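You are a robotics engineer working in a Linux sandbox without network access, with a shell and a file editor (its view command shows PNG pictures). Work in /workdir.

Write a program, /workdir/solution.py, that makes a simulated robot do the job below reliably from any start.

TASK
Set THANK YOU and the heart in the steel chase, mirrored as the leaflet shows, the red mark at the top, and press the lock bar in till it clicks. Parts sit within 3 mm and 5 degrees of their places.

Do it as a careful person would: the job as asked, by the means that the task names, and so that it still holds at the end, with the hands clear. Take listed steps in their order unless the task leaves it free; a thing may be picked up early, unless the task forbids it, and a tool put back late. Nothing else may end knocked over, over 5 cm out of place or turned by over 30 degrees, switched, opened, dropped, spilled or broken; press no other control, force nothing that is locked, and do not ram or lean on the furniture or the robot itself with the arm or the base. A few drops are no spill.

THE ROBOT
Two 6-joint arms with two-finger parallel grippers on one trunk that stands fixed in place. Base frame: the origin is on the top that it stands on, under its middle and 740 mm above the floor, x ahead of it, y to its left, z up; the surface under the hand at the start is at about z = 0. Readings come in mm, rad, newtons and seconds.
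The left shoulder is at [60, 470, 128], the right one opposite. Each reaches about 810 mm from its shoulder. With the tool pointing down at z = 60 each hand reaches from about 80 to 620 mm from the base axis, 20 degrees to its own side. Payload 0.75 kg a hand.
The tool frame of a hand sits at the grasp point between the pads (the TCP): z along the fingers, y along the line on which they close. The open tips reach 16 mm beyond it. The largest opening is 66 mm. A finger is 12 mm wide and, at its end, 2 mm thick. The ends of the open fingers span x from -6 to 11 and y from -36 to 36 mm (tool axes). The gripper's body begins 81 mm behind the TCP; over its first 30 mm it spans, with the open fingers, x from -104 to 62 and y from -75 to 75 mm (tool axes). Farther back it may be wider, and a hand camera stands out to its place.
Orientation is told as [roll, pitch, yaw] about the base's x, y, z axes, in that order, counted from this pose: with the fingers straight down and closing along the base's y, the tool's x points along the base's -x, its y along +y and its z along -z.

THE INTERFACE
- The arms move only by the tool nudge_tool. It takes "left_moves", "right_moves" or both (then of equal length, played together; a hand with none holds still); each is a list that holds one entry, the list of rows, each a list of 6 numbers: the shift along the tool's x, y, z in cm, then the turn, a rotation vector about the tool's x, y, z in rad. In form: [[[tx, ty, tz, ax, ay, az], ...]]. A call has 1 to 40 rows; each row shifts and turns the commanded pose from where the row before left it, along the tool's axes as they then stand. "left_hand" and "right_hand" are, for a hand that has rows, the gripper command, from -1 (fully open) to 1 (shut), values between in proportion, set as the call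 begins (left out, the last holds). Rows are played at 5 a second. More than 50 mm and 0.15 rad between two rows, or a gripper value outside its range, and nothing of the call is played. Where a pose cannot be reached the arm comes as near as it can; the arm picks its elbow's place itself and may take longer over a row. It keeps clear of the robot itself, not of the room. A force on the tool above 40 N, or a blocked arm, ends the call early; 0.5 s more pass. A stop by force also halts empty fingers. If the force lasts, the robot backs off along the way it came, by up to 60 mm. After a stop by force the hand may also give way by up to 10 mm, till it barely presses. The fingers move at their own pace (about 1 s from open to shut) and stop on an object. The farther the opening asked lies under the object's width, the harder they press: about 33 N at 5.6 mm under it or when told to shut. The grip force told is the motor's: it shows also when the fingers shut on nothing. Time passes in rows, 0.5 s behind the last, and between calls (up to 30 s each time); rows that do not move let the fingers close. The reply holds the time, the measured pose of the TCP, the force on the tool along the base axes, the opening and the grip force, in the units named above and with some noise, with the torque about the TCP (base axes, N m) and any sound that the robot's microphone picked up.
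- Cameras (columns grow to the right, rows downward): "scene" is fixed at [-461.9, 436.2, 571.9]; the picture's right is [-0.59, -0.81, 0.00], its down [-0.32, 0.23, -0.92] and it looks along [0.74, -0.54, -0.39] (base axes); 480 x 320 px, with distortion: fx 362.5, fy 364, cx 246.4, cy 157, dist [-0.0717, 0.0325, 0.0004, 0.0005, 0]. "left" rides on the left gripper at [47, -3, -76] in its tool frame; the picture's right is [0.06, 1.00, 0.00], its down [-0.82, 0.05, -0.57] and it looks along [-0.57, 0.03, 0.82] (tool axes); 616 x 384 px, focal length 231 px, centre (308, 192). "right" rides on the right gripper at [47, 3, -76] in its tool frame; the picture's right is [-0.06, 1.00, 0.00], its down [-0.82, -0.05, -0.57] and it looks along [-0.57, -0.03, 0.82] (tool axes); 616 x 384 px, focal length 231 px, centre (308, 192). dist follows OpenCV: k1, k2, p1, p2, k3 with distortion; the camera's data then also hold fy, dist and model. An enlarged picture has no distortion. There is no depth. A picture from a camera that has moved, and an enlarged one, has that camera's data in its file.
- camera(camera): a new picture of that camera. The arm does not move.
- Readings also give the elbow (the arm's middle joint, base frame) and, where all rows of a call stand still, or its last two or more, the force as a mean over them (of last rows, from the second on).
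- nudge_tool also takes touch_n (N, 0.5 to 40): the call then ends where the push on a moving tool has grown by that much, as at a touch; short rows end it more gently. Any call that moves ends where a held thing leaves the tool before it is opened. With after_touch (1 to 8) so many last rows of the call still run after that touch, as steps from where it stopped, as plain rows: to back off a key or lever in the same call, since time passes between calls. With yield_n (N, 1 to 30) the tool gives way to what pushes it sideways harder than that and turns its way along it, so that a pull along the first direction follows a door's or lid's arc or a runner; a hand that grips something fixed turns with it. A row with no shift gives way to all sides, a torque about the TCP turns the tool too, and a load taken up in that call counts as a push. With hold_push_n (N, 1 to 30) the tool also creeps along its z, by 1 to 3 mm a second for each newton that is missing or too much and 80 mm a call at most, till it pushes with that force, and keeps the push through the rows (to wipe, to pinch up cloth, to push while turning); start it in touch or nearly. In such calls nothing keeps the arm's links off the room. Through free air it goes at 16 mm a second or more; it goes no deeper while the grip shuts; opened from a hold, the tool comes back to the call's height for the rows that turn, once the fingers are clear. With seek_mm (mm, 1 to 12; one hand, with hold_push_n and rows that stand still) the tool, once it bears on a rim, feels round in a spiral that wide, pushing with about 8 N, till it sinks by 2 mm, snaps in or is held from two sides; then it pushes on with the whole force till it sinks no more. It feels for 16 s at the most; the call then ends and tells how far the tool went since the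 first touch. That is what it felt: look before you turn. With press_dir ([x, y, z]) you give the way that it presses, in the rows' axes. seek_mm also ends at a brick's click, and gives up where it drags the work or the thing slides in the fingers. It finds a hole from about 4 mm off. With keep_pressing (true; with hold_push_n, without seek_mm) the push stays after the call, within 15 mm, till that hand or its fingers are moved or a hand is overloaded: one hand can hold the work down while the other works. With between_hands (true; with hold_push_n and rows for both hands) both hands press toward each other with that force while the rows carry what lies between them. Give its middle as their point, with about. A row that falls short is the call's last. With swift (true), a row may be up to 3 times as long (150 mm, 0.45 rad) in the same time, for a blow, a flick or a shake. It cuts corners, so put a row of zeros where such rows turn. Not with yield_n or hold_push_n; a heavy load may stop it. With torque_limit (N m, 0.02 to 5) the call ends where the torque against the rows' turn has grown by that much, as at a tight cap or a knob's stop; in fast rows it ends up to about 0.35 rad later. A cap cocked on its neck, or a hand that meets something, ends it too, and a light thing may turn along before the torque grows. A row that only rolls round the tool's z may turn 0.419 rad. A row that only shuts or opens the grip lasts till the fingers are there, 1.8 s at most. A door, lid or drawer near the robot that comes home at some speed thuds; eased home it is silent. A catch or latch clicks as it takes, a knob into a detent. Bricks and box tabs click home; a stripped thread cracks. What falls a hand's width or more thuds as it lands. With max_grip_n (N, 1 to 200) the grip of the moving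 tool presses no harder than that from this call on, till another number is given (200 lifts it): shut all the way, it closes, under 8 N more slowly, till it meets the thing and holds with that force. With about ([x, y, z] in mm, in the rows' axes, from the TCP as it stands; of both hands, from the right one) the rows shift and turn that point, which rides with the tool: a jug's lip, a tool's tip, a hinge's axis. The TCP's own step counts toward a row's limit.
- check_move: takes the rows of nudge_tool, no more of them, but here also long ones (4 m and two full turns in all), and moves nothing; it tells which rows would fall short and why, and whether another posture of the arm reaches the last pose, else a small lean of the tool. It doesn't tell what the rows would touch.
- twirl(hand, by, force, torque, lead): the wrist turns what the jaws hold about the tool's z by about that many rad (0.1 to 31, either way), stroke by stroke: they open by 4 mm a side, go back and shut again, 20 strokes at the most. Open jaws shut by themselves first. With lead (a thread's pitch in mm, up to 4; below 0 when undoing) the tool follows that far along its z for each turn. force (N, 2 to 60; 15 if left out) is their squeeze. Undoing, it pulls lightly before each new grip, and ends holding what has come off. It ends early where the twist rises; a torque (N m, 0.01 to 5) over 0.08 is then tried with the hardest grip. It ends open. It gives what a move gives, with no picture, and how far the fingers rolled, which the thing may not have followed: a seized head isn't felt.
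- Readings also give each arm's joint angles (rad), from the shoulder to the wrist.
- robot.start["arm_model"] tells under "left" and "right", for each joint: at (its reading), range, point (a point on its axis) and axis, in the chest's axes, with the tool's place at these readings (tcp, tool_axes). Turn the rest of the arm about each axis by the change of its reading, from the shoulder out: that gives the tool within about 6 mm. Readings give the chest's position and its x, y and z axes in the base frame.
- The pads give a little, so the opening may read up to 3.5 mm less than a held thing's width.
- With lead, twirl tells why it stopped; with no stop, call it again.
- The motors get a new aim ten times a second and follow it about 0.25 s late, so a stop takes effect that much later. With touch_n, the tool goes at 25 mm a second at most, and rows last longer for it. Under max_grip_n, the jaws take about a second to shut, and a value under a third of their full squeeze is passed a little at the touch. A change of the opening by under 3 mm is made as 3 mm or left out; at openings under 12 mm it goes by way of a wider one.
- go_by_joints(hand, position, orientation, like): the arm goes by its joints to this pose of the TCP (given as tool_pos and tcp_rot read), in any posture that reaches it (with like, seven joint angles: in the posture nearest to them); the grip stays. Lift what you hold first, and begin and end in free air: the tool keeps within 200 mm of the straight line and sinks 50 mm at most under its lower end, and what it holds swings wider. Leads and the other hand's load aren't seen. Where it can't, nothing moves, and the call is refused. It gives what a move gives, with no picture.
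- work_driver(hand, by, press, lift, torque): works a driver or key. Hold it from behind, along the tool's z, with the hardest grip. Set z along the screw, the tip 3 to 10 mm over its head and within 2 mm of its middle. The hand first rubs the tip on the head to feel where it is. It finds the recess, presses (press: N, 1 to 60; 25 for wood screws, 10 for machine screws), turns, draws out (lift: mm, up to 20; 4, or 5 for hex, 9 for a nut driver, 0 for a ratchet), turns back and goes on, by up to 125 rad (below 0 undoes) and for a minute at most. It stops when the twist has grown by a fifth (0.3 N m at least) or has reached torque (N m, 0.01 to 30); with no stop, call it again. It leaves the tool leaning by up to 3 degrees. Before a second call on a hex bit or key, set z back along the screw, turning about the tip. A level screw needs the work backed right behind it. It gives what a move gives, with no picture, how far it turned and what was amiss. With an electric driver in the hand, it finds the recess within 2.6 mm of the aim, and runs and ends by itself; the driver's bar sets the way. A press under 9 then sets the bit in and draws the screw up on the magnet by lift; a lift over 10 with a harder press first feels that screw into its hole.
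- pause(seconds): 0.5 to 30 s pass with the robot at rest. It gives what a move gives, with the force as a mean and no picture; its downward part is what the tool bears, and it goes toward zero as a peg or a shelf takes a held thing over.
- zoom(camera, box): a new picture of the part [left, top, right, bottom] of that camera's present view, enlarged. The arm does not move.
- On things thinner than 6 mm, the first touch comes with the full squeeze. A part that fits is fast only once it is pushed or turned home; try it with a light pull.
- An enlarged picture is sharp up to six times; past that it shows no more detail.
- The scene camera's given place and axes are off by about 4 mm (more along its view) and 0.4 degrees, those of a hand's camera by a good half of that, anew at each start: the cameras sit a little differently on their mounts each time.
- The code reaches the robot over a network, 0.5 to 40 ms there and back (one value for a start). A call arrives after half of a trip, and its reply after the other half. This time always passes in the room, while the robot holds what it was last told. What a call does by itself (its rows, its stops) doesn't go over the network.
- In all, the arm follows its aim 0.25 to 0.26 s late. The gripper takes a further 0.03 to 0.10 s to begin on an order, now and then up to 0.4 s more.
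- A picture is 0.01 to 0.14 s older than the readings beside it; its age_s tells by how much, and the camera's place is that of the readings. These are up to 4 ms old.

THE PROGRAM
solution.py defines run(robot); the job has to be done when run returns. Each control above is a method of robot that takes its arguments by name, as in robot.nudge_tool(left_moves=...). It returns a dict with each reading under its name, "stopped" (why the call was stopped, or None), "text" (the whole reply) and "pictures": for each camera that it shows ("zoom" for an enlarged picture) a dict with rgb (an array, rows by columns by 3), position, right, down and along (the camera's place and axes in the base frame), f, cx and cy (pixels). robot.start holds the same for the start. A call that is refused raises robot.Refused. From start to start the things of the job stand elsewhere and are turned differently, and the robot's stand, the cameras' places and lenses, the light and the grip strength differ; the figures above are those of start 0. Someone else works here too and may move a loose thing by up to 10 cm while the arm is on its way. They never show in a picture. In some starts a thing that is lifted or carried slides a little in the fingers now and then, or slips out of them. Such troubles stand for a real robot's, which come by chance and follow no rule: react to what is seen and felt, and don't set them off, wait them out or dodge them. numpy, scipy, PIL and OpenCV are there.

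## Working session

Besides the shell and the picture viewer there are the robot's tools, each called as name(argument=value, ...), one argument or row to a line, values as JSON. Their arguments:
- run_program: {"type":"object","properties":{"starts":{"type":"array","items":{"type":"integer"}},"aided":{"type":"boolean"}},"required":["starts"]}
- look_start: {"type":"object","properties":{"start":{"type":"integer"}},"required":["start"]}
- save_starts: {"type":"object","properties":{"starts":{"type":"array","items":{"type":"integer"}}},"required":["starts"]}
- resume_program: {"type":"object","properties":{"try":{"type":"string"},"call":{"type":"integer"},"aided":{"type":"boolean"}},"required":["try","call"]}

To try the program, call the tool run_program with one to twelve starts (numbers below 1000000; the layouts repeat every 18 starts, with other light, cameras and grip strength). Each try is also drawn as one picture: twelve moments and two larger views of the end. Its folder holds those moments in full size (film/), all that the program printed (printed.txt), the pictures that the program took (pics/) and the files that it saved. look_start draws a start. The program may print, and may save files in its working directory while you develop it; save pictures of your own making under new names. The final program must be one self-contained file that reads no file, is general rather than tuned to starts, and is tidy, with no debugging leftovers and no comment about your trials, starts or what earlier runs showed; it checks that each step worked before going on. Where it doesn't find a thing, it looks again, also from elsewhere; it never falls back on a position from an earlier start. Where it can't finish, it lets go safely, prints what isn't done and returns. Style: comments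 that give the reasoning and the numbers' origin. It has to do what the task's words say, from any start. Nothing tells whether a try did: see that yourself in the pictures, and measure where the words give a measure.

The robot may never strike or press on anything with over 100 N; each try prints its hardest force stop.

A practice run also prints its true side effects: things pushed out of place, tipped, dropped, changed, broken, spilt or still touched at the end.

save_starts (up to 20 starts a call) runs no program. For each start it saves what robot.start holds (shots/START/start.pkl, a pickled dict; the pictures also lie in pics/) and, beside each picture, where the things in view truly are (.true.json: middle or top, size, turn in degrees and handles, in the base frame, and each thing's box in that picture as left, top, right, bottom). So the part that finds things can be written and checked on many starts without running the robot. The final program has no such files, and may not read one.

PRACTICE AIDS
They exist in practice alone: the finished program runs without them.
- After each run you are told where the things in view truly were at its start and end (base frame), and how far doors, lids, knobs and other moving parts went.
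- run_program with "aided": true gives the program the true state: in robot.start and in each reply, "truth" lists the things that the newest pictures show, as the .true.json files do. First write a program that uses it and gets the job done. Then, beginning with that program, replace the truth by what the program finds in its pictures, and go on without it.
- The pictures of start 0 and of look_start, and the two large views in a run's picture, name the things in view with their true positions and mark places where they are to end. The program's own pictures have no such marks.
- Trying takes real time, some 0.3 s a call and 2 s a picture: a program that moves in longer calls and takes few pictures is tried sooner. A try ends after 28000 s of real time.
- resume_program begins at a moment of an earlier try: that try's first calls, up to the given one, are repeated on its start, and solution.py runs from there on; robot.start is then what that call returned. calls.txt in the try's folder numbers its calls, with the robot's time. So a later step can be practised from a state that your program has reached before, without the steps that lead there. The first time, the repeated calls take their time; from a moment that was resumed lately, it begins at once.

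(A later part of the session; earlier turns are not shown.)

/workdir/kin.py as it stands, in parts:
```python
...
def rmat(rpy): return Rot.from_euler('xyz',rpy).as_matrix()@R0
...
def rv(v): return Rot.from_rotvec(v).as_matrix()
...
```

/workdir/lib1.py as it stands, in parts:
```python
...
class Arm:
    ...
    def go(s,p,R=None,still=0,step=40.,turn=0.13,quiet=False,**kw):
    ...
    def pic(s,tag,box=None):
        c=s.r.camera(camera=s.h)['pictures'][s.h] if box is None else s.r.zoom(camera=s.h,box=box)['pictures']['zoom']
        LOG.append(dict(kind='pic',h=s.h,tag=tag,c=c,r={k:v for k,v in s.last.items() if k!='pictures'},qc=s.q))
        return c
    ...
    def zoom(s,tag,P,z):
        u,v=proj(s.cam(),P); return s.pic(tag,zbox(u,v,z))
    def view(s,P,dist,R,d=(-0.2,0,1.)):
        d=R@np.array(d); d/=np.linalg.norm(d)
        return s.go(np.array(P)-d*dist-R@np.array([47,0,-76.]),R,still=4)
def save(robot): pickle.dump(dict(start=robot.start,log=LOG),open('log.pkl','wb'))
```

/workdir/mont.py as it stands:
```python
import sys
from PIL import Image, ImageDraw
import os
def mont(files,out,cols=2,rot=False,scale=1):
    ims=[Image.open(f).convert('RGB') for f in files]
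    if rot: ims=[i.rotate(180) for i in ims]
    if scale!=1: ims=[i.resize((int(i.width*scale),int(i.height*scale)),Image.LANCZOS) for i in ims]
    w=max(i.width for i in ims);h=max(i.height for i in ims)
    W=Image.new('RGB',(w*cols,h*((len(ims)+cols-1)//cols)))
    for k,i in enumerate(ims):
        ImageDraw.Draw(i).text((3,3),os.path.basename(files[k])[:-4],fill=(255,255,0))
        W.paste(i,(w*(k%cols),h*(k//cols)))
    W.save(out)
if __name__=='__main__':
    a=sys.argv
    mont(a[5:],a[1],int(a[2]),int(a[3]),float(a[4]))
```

View /workdir/pics/m.png

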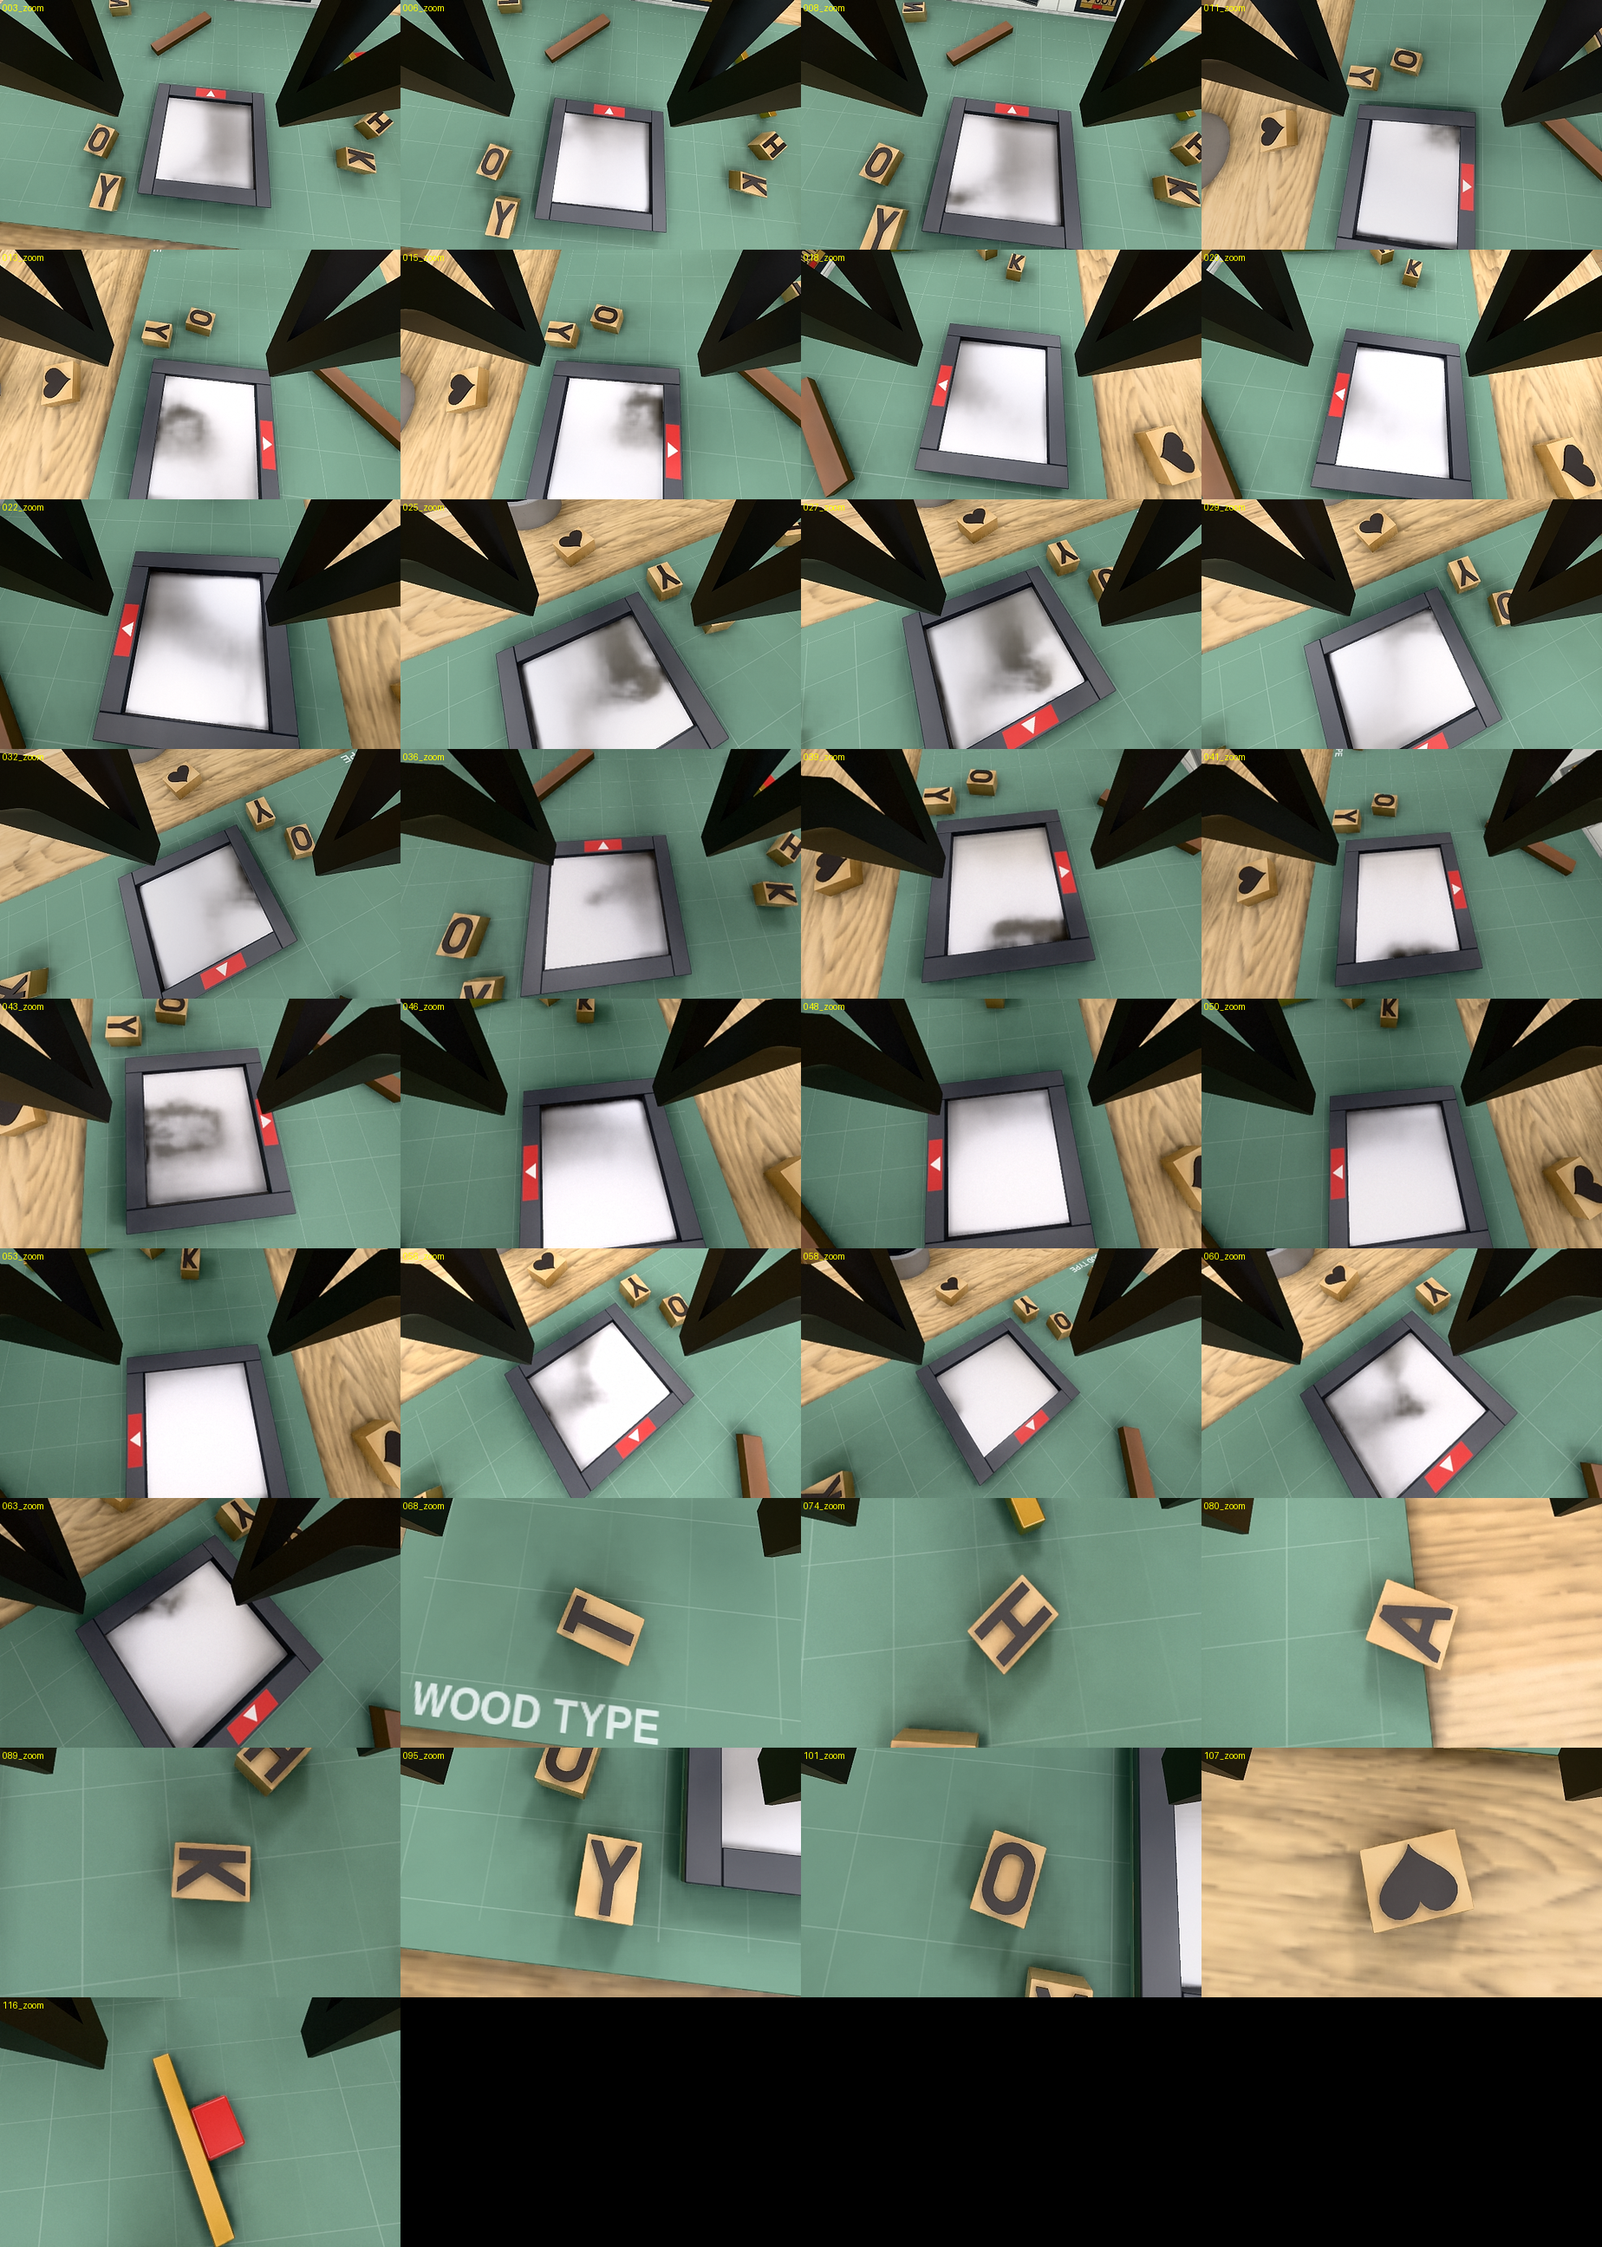

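```bash
cd /workdir; cat kin.py lib1.py > solution.py; cat >> solution.py <<'E'
def run(robot):
    L=Arm(robot,'left');Rr=Arm(robot,'right')
    C=np.array([285,0,26.])
    Rr.go([300,-380,250],rmat([0,0,0]))
    # chase details
    L.go([250,200,150],rmat([0,0,-1.57]))
    L.go([285,130,50],rmat([0,0,-1.57]),still=4)
    L.pic('chase')
    for P in ([351,72,20],[219,72,20],[335,-56,20],[235,-56,20]): L.zoom('chase',P,5)
    L.go([285,130,120],rmat([0,0,-1.57]))
    L.view(C,170,rmat([0,0.25,0]),(-0.15,0,1)); L.pic('chase')
    for P in ([351,72,20],[219,72,20],[351,-72,20],[219,-72,20],[343,0,26]): L.zoom('chase',P,5)
    # fingers
    L.go([300,200,200],rmat([0,0,0]))
    L.go([300,170,200],rmat([0,0,-1.57])@rv([0,-0.6,0]),still=2)
    for yaw in (0,1.57,0.7):
        Rr.go([300,-30,170],rmat([0,0,yaw]),still=4,grip=0.0 if yaw else -1)
        L.zoom('fingers',[300,-30,200],1.5)
        L.zoom('fingers',[300,-30,170],4)
    Rr.go([300,-130,200],rmat([0,0,0]),still=4)
    for g in (-1,-0.5,0,0.5,1):
        Rr.go(Rr.p,still=5,grip=g); Rr.pic('own',[208,100,408,225])
    Rr.go([300,-380,250],rmat([0,0,0]),grip=-1)
    L.go([300,380,250],rmat([0,0,0]))
    T={t['name']:t for t in robot.start['truth']}
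    T['letter u block']=None
    Rr.go([300,-250,300],rmat([0,0.4,0]),still=3); r=robot.camera(camera='right'); print(r['truth'])
    T.update({t['name']:t for t in r['truth']})
    for n,t in T.items():
        if t and ('block' in n or 'bar' in n):
            A=L if t['centre'][1]>0 else Rr
            P=np.array(t['centre'][:2]+[t['foot_top_z'][1]])
            az=np.arctan2(P[1]-(470 if A is L else -470),P[0]-60)
            A.go([A.p[0],A.p[1],200])
            for R,dd in ((rmat([0,0,az+3.0])@rv([0,0.15,0]),(-0.15,0,1)),(rmat([0,0,az])@rv([0,-0.35,0]),(-0.25,0,1)),(rmat([0,0,az+1.5])@rv([0,-0.35,0]),(-0.25,0,1))):
                if A.view(P,180,R,dd):
                    c=A.zoom(n,P,4 if 'block' in n else 2.2)
            A.go([A.p[0],A.p[1],200],rmat([0,0,0]))
            A.go([300,380*(1 if A is L else -1),250],rmat([0,0,0]))
    save(robot)
E
```

```text
(no output)
```

run_program(
  starts=[0],
  aided=true,
)

```text
start 0: the program ran to its end; ended at 282 s after 140 calls; force stops 0; side effects: none; picture: runs/006_start0/film.png
truly, at the start (base frame, mm): letter t block middle [228.0, 280.0, 21.0], turned -17.0 degrees; letter h block middle [325.0, -214.0, 21.0], turned 38.0 degrees; letter a block middle [320.0, -376.0, 21.0], turned -26.0 degrees; letter n block middle [489.0, 164.0, 21.0], turned -165.0 degrees; letter k block middle [277.0, -178.0, 21.0], turned -9.0 degrees; letter y block middle [218.0, 104.0, 21.0], turned -93.0 degrees; letter o block middle [269.0, 127.0, 21.0], turned 78.0 degrees; heart block middle [118.0, 35.0, 12.0], turned 108.0 degrees; spacer bar middle [449.0, 52.0, 16.0], turned -45.0 degrees; lock bar middle [422.0, -225.0, 16.0], turned 16.0 degrees; steel chase middle [285.0, 0.0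, 18.0], turned -90.0 degrees; wood type board middle [360.0, 0.0, 5.0], turned -90.0 degrees; wood type leaflet middle [637.0, 0.0, 133.0], turned -90.0 degrees
truly, at the end (base frame, mm): letter t block middle [228.0, 280.0, 21.0], turned -17.0 degrees; letter h block middle [325.0, -214.0, 21.0], turned 38.0 degrees; letter a block middle [320.0, -376.0, 21.0], turned -26.0 degrees; letter n block middle [489.0, 164.0, 21.0], turned -165.0 degrees; letter k block middle [277.0, -178.0, 21.0], turned -9.0 degrees; letter y block middle [218.0, 104.0, 21.0], turned -93.0 degrees; letter o block middle [269.0, 127.0, 21.0], turned 78.0 degrees; letter u block middle [227.0, -275.0, 21.0], turned -4.0 degrees; heart block middle [118.0, 35.0, 12.0], turned 108.0 degrees; spacer bar middle [449.0, 52.0, 16.0], turned -45.0 degrees; lock bar middle [422.0, -225.0, 16.0], turned 16.0 degrees; squishy toy middle [300.0, -741.0, 186.0]; coin dish middle [450.0, -760.0, 167.0], turned 0.0 degrees; steel chase middle [285.0, 0.0, 18.0], turned -90.0 degrees
 d [ -0.7   2.  -14.1] qerr [-11. -13. -28.  22.  14. -16.] F [-0.1, -1.3, -2.9] w 66.0  
left cmd [300. 380. 250.] [0. 0. 0.] d [-4.2  1.3 -2.5] qerr [  8.  18. -23. -11.  10.   5.] F [-2.2, 0.4, -2.9] w 66.0  
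left cmd [300. 380. 200.] [0. 0. 0.] d [-2.5  2.1  2. ] qerr [ 14.  22. -12. -12.   6.  10.] F [2.0, 0.5, 2.0] w 66.0  
left cmd [428.8  81.  119.8] [-0.     0.15   2.179] d [0.2 2.6 4. ] qerr [ 5. 12. -7. -4. -1.  6.] F [-3.5, 4.2, -1.4] w 66.0  
left cmd [428.1  74.5 115.8] [ 0.    -0.35  -0.821] d [ -0.2   2.8 -14.1] qerr [  6. -18. -14.  -8.  10.   4.] F [5.6, -5.8, -0.6] w 66.0  
left cmd [425.1  32.7 115.8] [-0.    -0.35   0.679] d [-0.   2.2  4.4] qerr [  2.  27. -36.  -2.  16.  -1.] F [-5.7, 10.9, -2.4] w 66.0  
UNREACHABLE left [425.12   32.742 200.   ] [0. 0. 0.]
left cmd [300. 380. 250.] [0. 0. 0.] d [ 3.   0.6 -2.6] qerr [13. -6. -4. -8. 13.  8.] F [4.2, -1.3, 1.4] w 66.0  
right cmd [ 300. -380.  200.] [0. 0. 0.] d [-0.8 -0.5  3.4] qerr [ 6. 11.  2. -7. -3.  9.] F [2.0, 0.0, 2.0] w 66.0  
right cmd [ 390.3 -240.5  123.8] [ 0.     0.15  -2.688] d [-2.8 -1.9  1.9] qerr [  0.  14. -12.  -1.   0.  -4.] F [-3.8, -3.3, -0.6] w 66.0  
right cmd [ 396.6 -242.2  119.8] [ 0.    -0.35   0.595] d [-1.1  0.9 -7.1] qerr [ -3. -17.  -0.  -0.  -1.   1.] F [6.2, 4.7, -0.8] w 66.0  
right cmd [ 437.4 -251.6  119.8] [ 0.    -0.35   2.095] d [-2.9  0.4  2.1] qerr [ -2.  11. -10.  -3.   1.   1.] F [-6.5, -2.6, -1.8] w 66.0  
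right cmd [ 437.4 -251.6  200. ] [0. 0. 0.] d [ -0.8  -0.2 -14.5] qerr [  2. -22. -16.  -5.   5.   4.] F [0.0, -0.6, -3.3] w 66.0  
right cmd [ 300. -380.  250.] [0. 0. 0.] d [ 1.9  2.7 -2.8] qerr [ -4. -10.  -1.  -4.   9.  -4.] F [4.4, 2.4, 2.0] w 66.0  
right cmd [ 300. -380.  200.] [0. 0. 0.] d [-0.5  1.5  0.8] qerr [-2. -1.  3. -6. -4. -1.] F [3.4, 1.9, 2.7] w 66.0  
right cmd [ 200.5 -298.3  129.8] [ 0.     0.15  -2.421] d [-1.4  1.2 -1.4] qerr [-15.  -3.  -3.   9.   4. -18.] F [1.4, 2.6, -0.3] w 66.0  
right cmd [ 207.  -298.3  125.8] [ 0.    -0.35   0.863] d [-1.2  0.4 -1.1] qerr [-13.  -2.  -2.  11.   1. -11.] F [3.0, 3.7, 1.7] w 66.0  
right cmd [ 248.8 -296.6  125.8] [ 0.    -0.35   2.363] d [-3.  -0.8  0.8] qerr [ -5.  19. -14.   2.   7.  -6.] F [-4.6, -2.1, -1.7] w 66.0  
right cmd [ 248.8 -296.6  200. ] [0. 0. 0.] d [-2.7 -0.5 -6.6] qerr [ -3.  -4. -19.  -3.   9.   2.] F [-0.3, 0.4, -3.4] w 66.0  
right cmd [ 300. -380.  250.] [0. 0. 0.] d [-4.3  1.5 -2.8] qerr [ -8.  10. -18.  -4.   5.  -3.] F [-1.9, -0.9, -2.9] w 66.0
```

```bash
cd /workdir; cd runs/006_start0/pics; ls *.png | grep -v 000_ | tr '\n' ' '; python3 /workdir/mont.py /workdir/pics/m.png 3 1 1 $(ls *.png | grep -v 000_ | head -12);  python3 /workdir/mont.py /workdir/pics/m2.png 3 1 1 $(ls *.png | grep -v 000_ | tail -n +12 | head -12)
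```

```text
005_left.png 006_zoom.png 007_zoom.png 008_zoom.png 009_zoom.png 012_left.png 013_zoom.png 014_zoom.png 015_zoom.png 016_zoom.png 017_zoom.png 023_zoom.png 024_zoom.png 026_zoom.png 027_zoom.png 030_zoom.png 031_zoom.png 034_zoom.png 037_zoom.png 039_zoom.png 041_zoom.png 044_zoom.png 049_right.png 053_zoom.png 056_zoom.png 058_zoom.png 065_zoom.png 068_zoom.png 070_zoom.png 077_zoom.png 080_zoom.png 082_zoom.png 089_zoom.png 091_zoom.png 094_zoom.png 100_zoom.png 102_zoom.png 105_zoom.png 111_zoom.png 113_zoom.png 116_zoom.png 121_zoom.png 124_zoom.png 126_zoom.png 132_zoom.png 134_zoom.png 136_zoom.png 142_zoom.png 145_zoom.png 147_zoom.png 152_zoom.png 154_zoom.png 156_zoom.png 162_zoom.png 165_zoom.png 167_zoom.png 
```

View /workdir/pics/m.png

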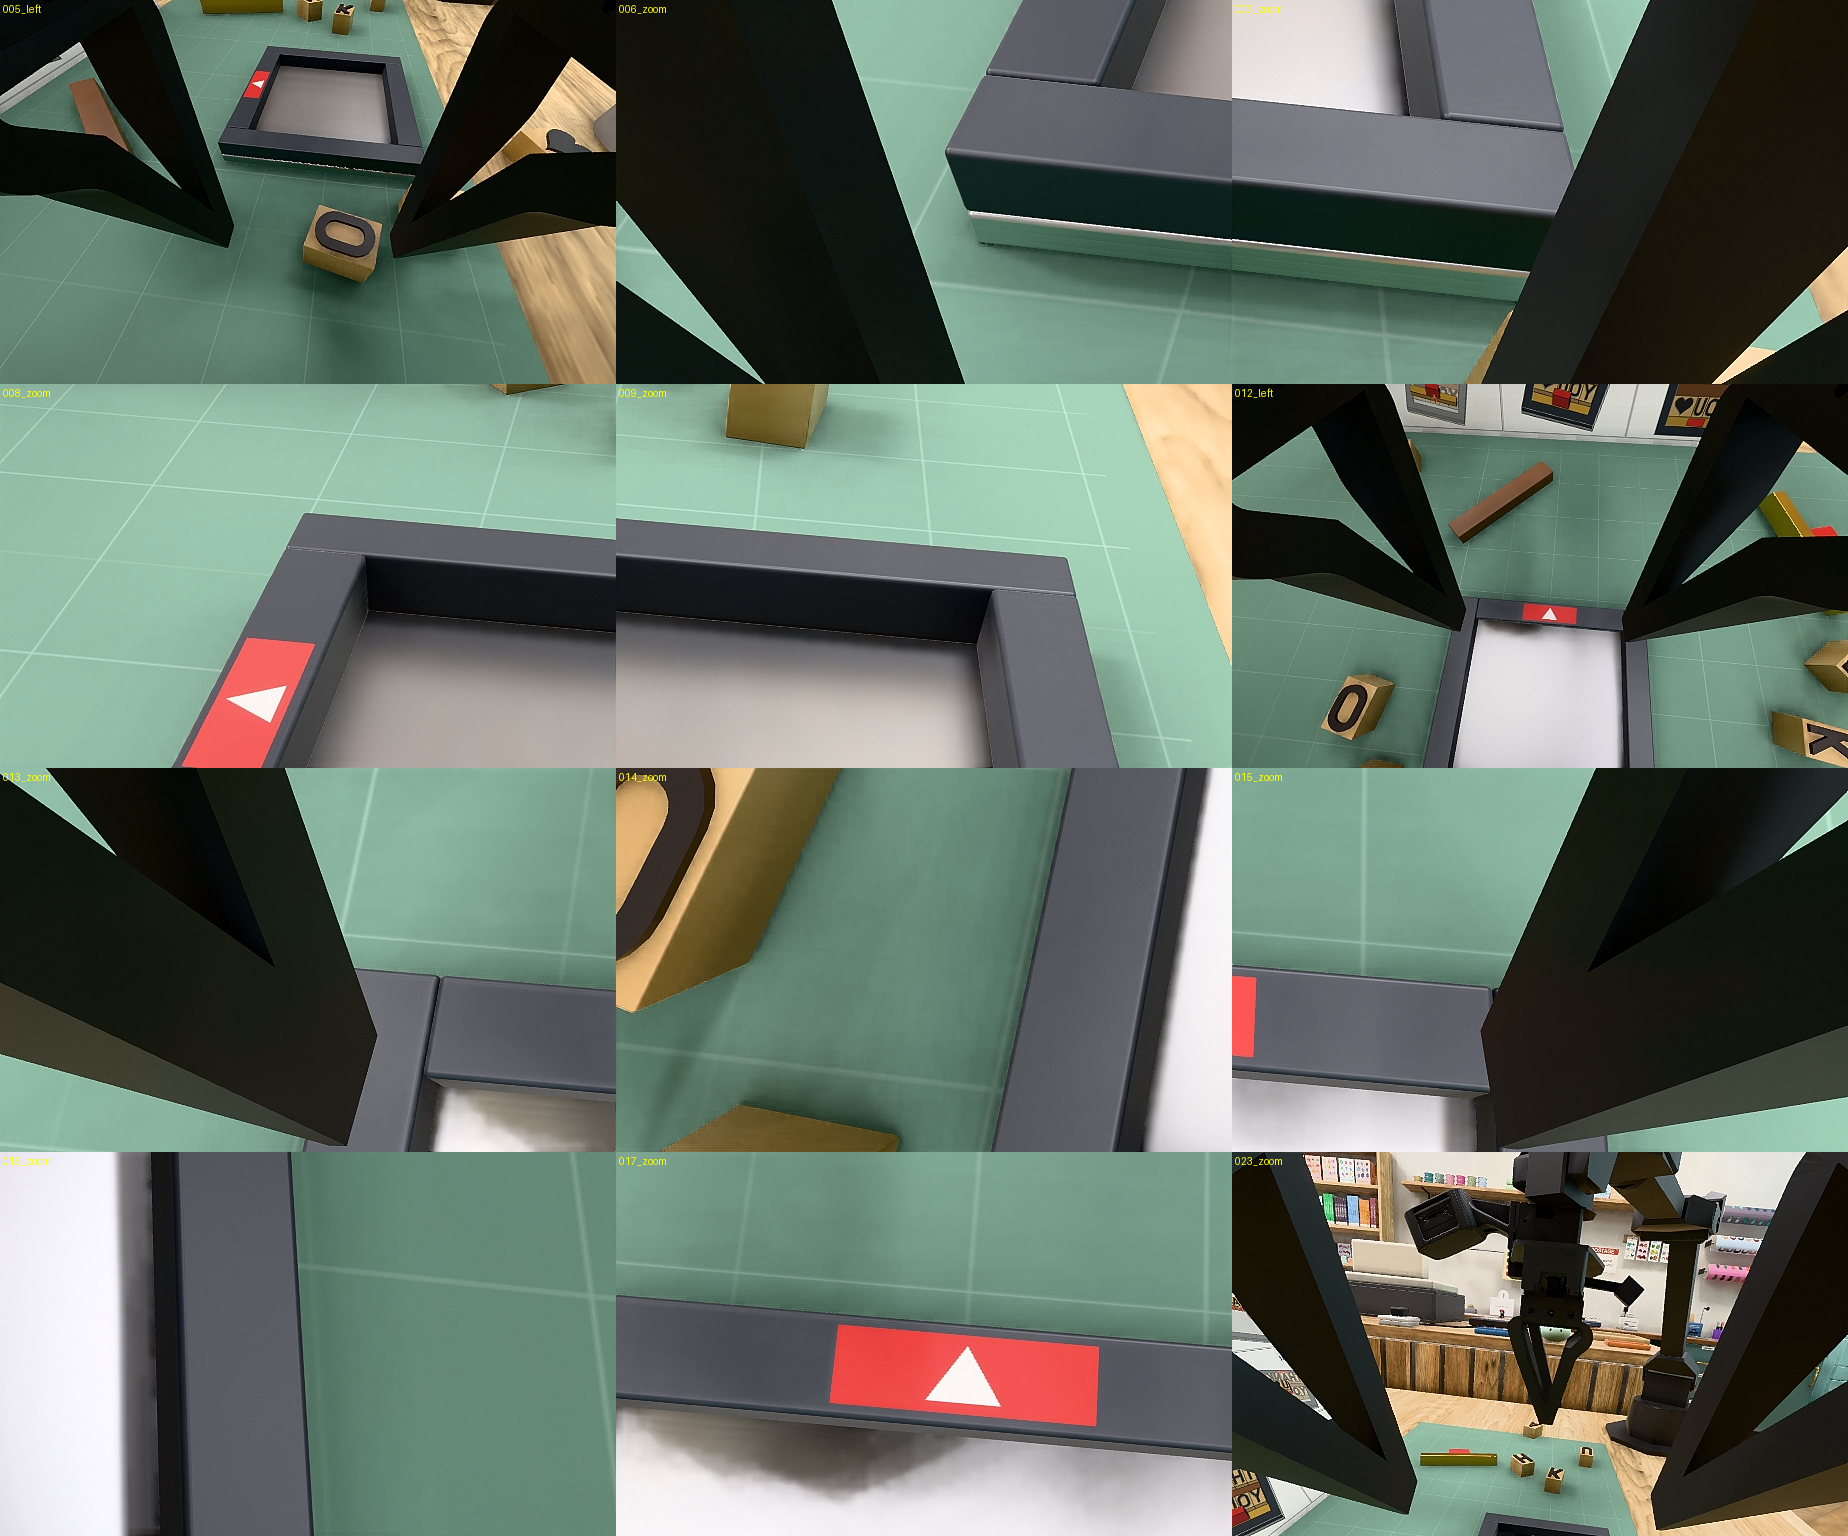

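View /workdir/pics/m2.png

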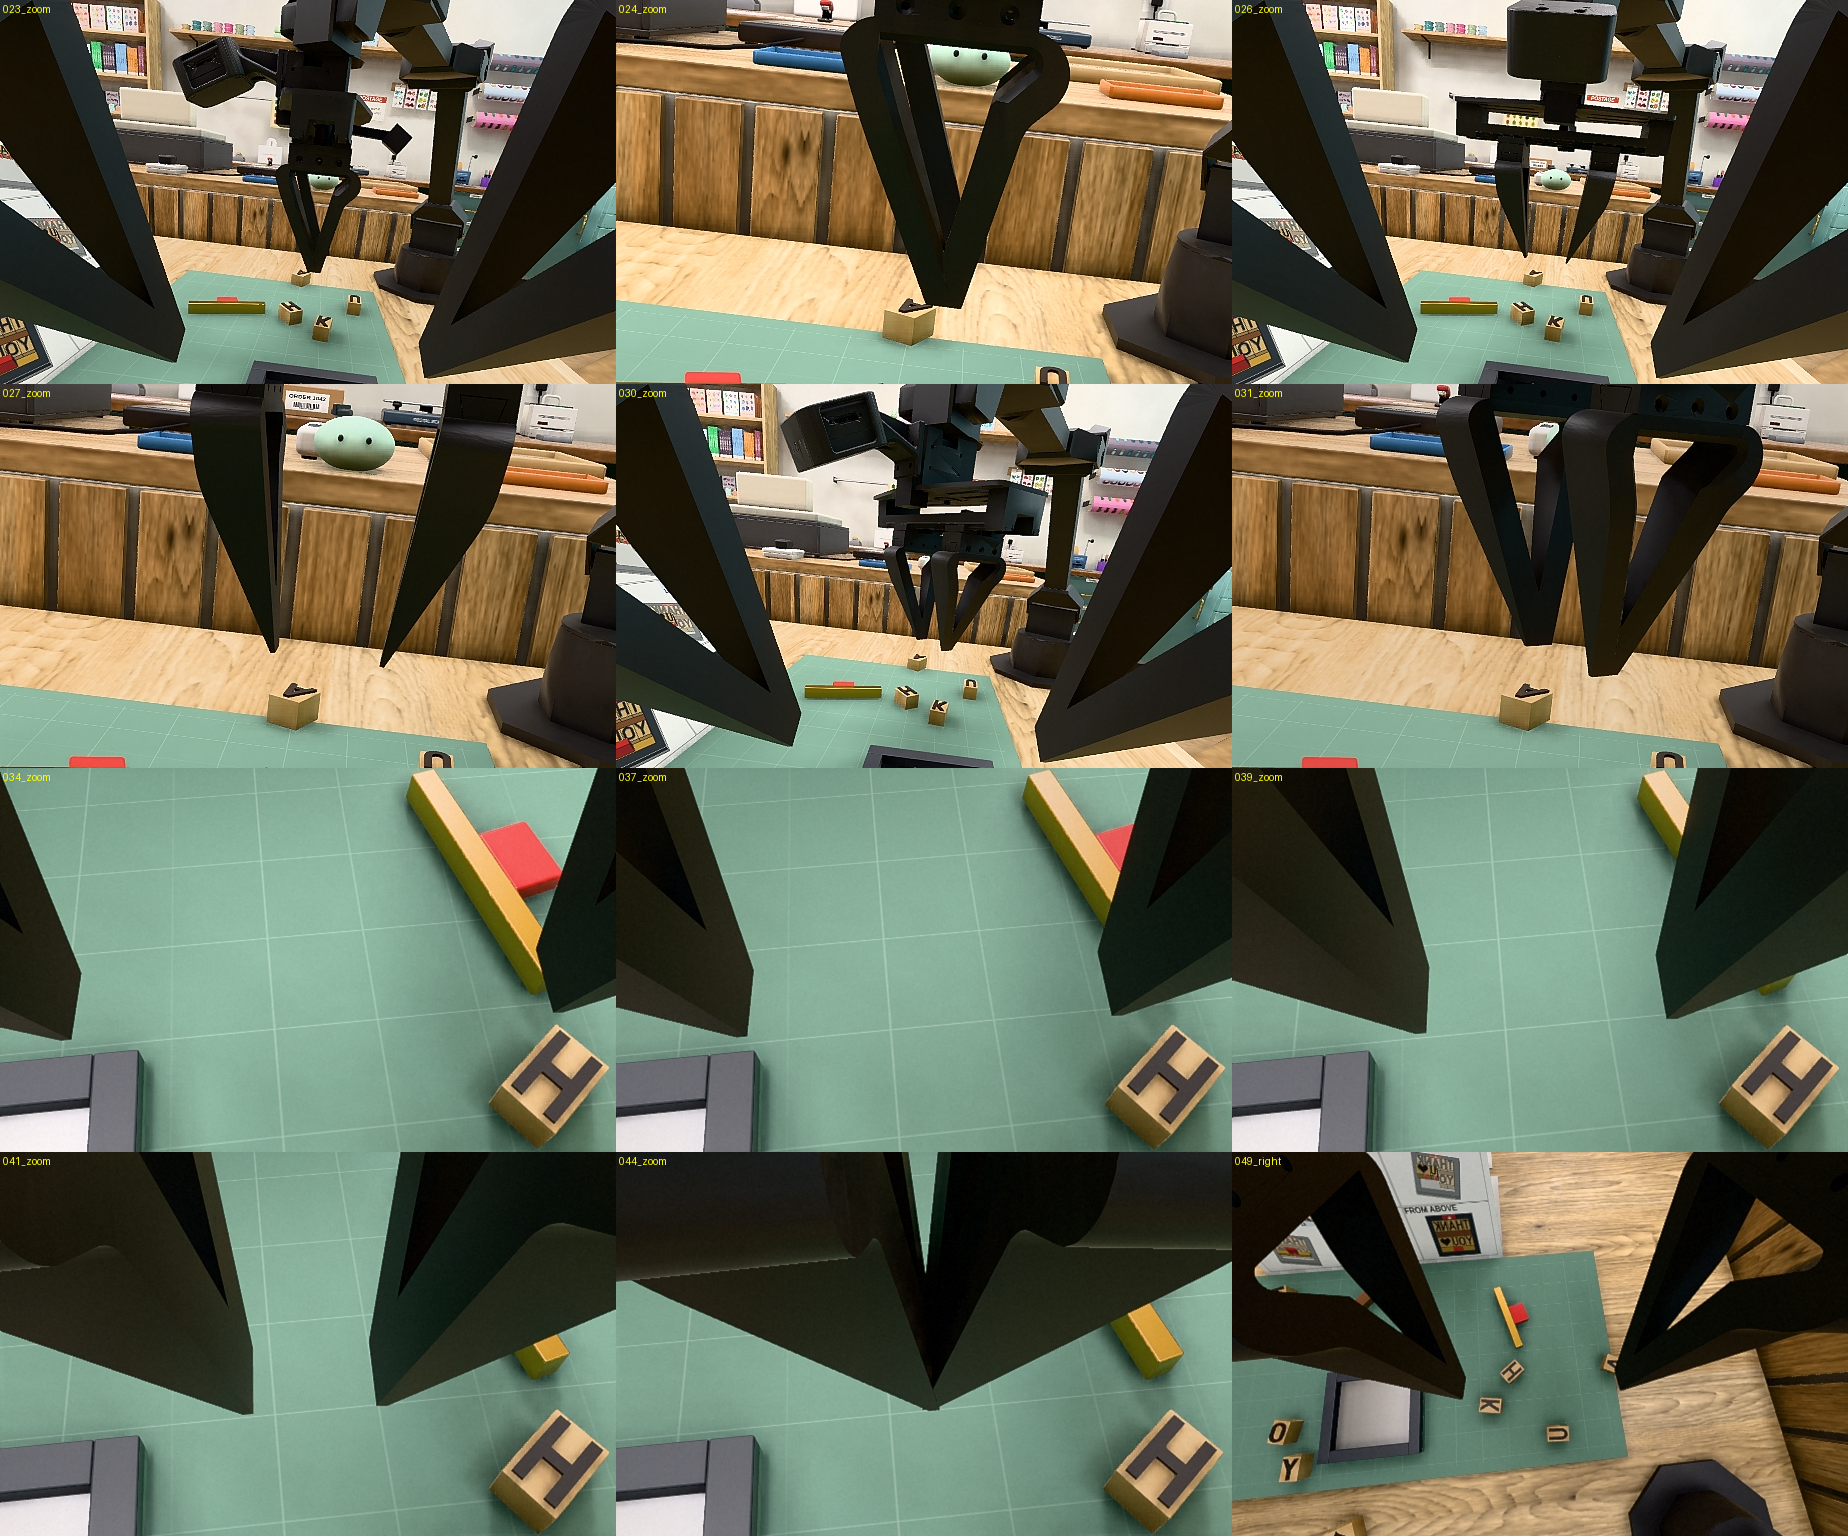

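```bash
cd /workdir; cd runs/006_start0/pics; python3 /workdir/mont.py /workdir/pics/m.png 6 1 0.5 $(ls *.png | grep -v 000_ | tail -n +24)
```

```text
(no output)
```

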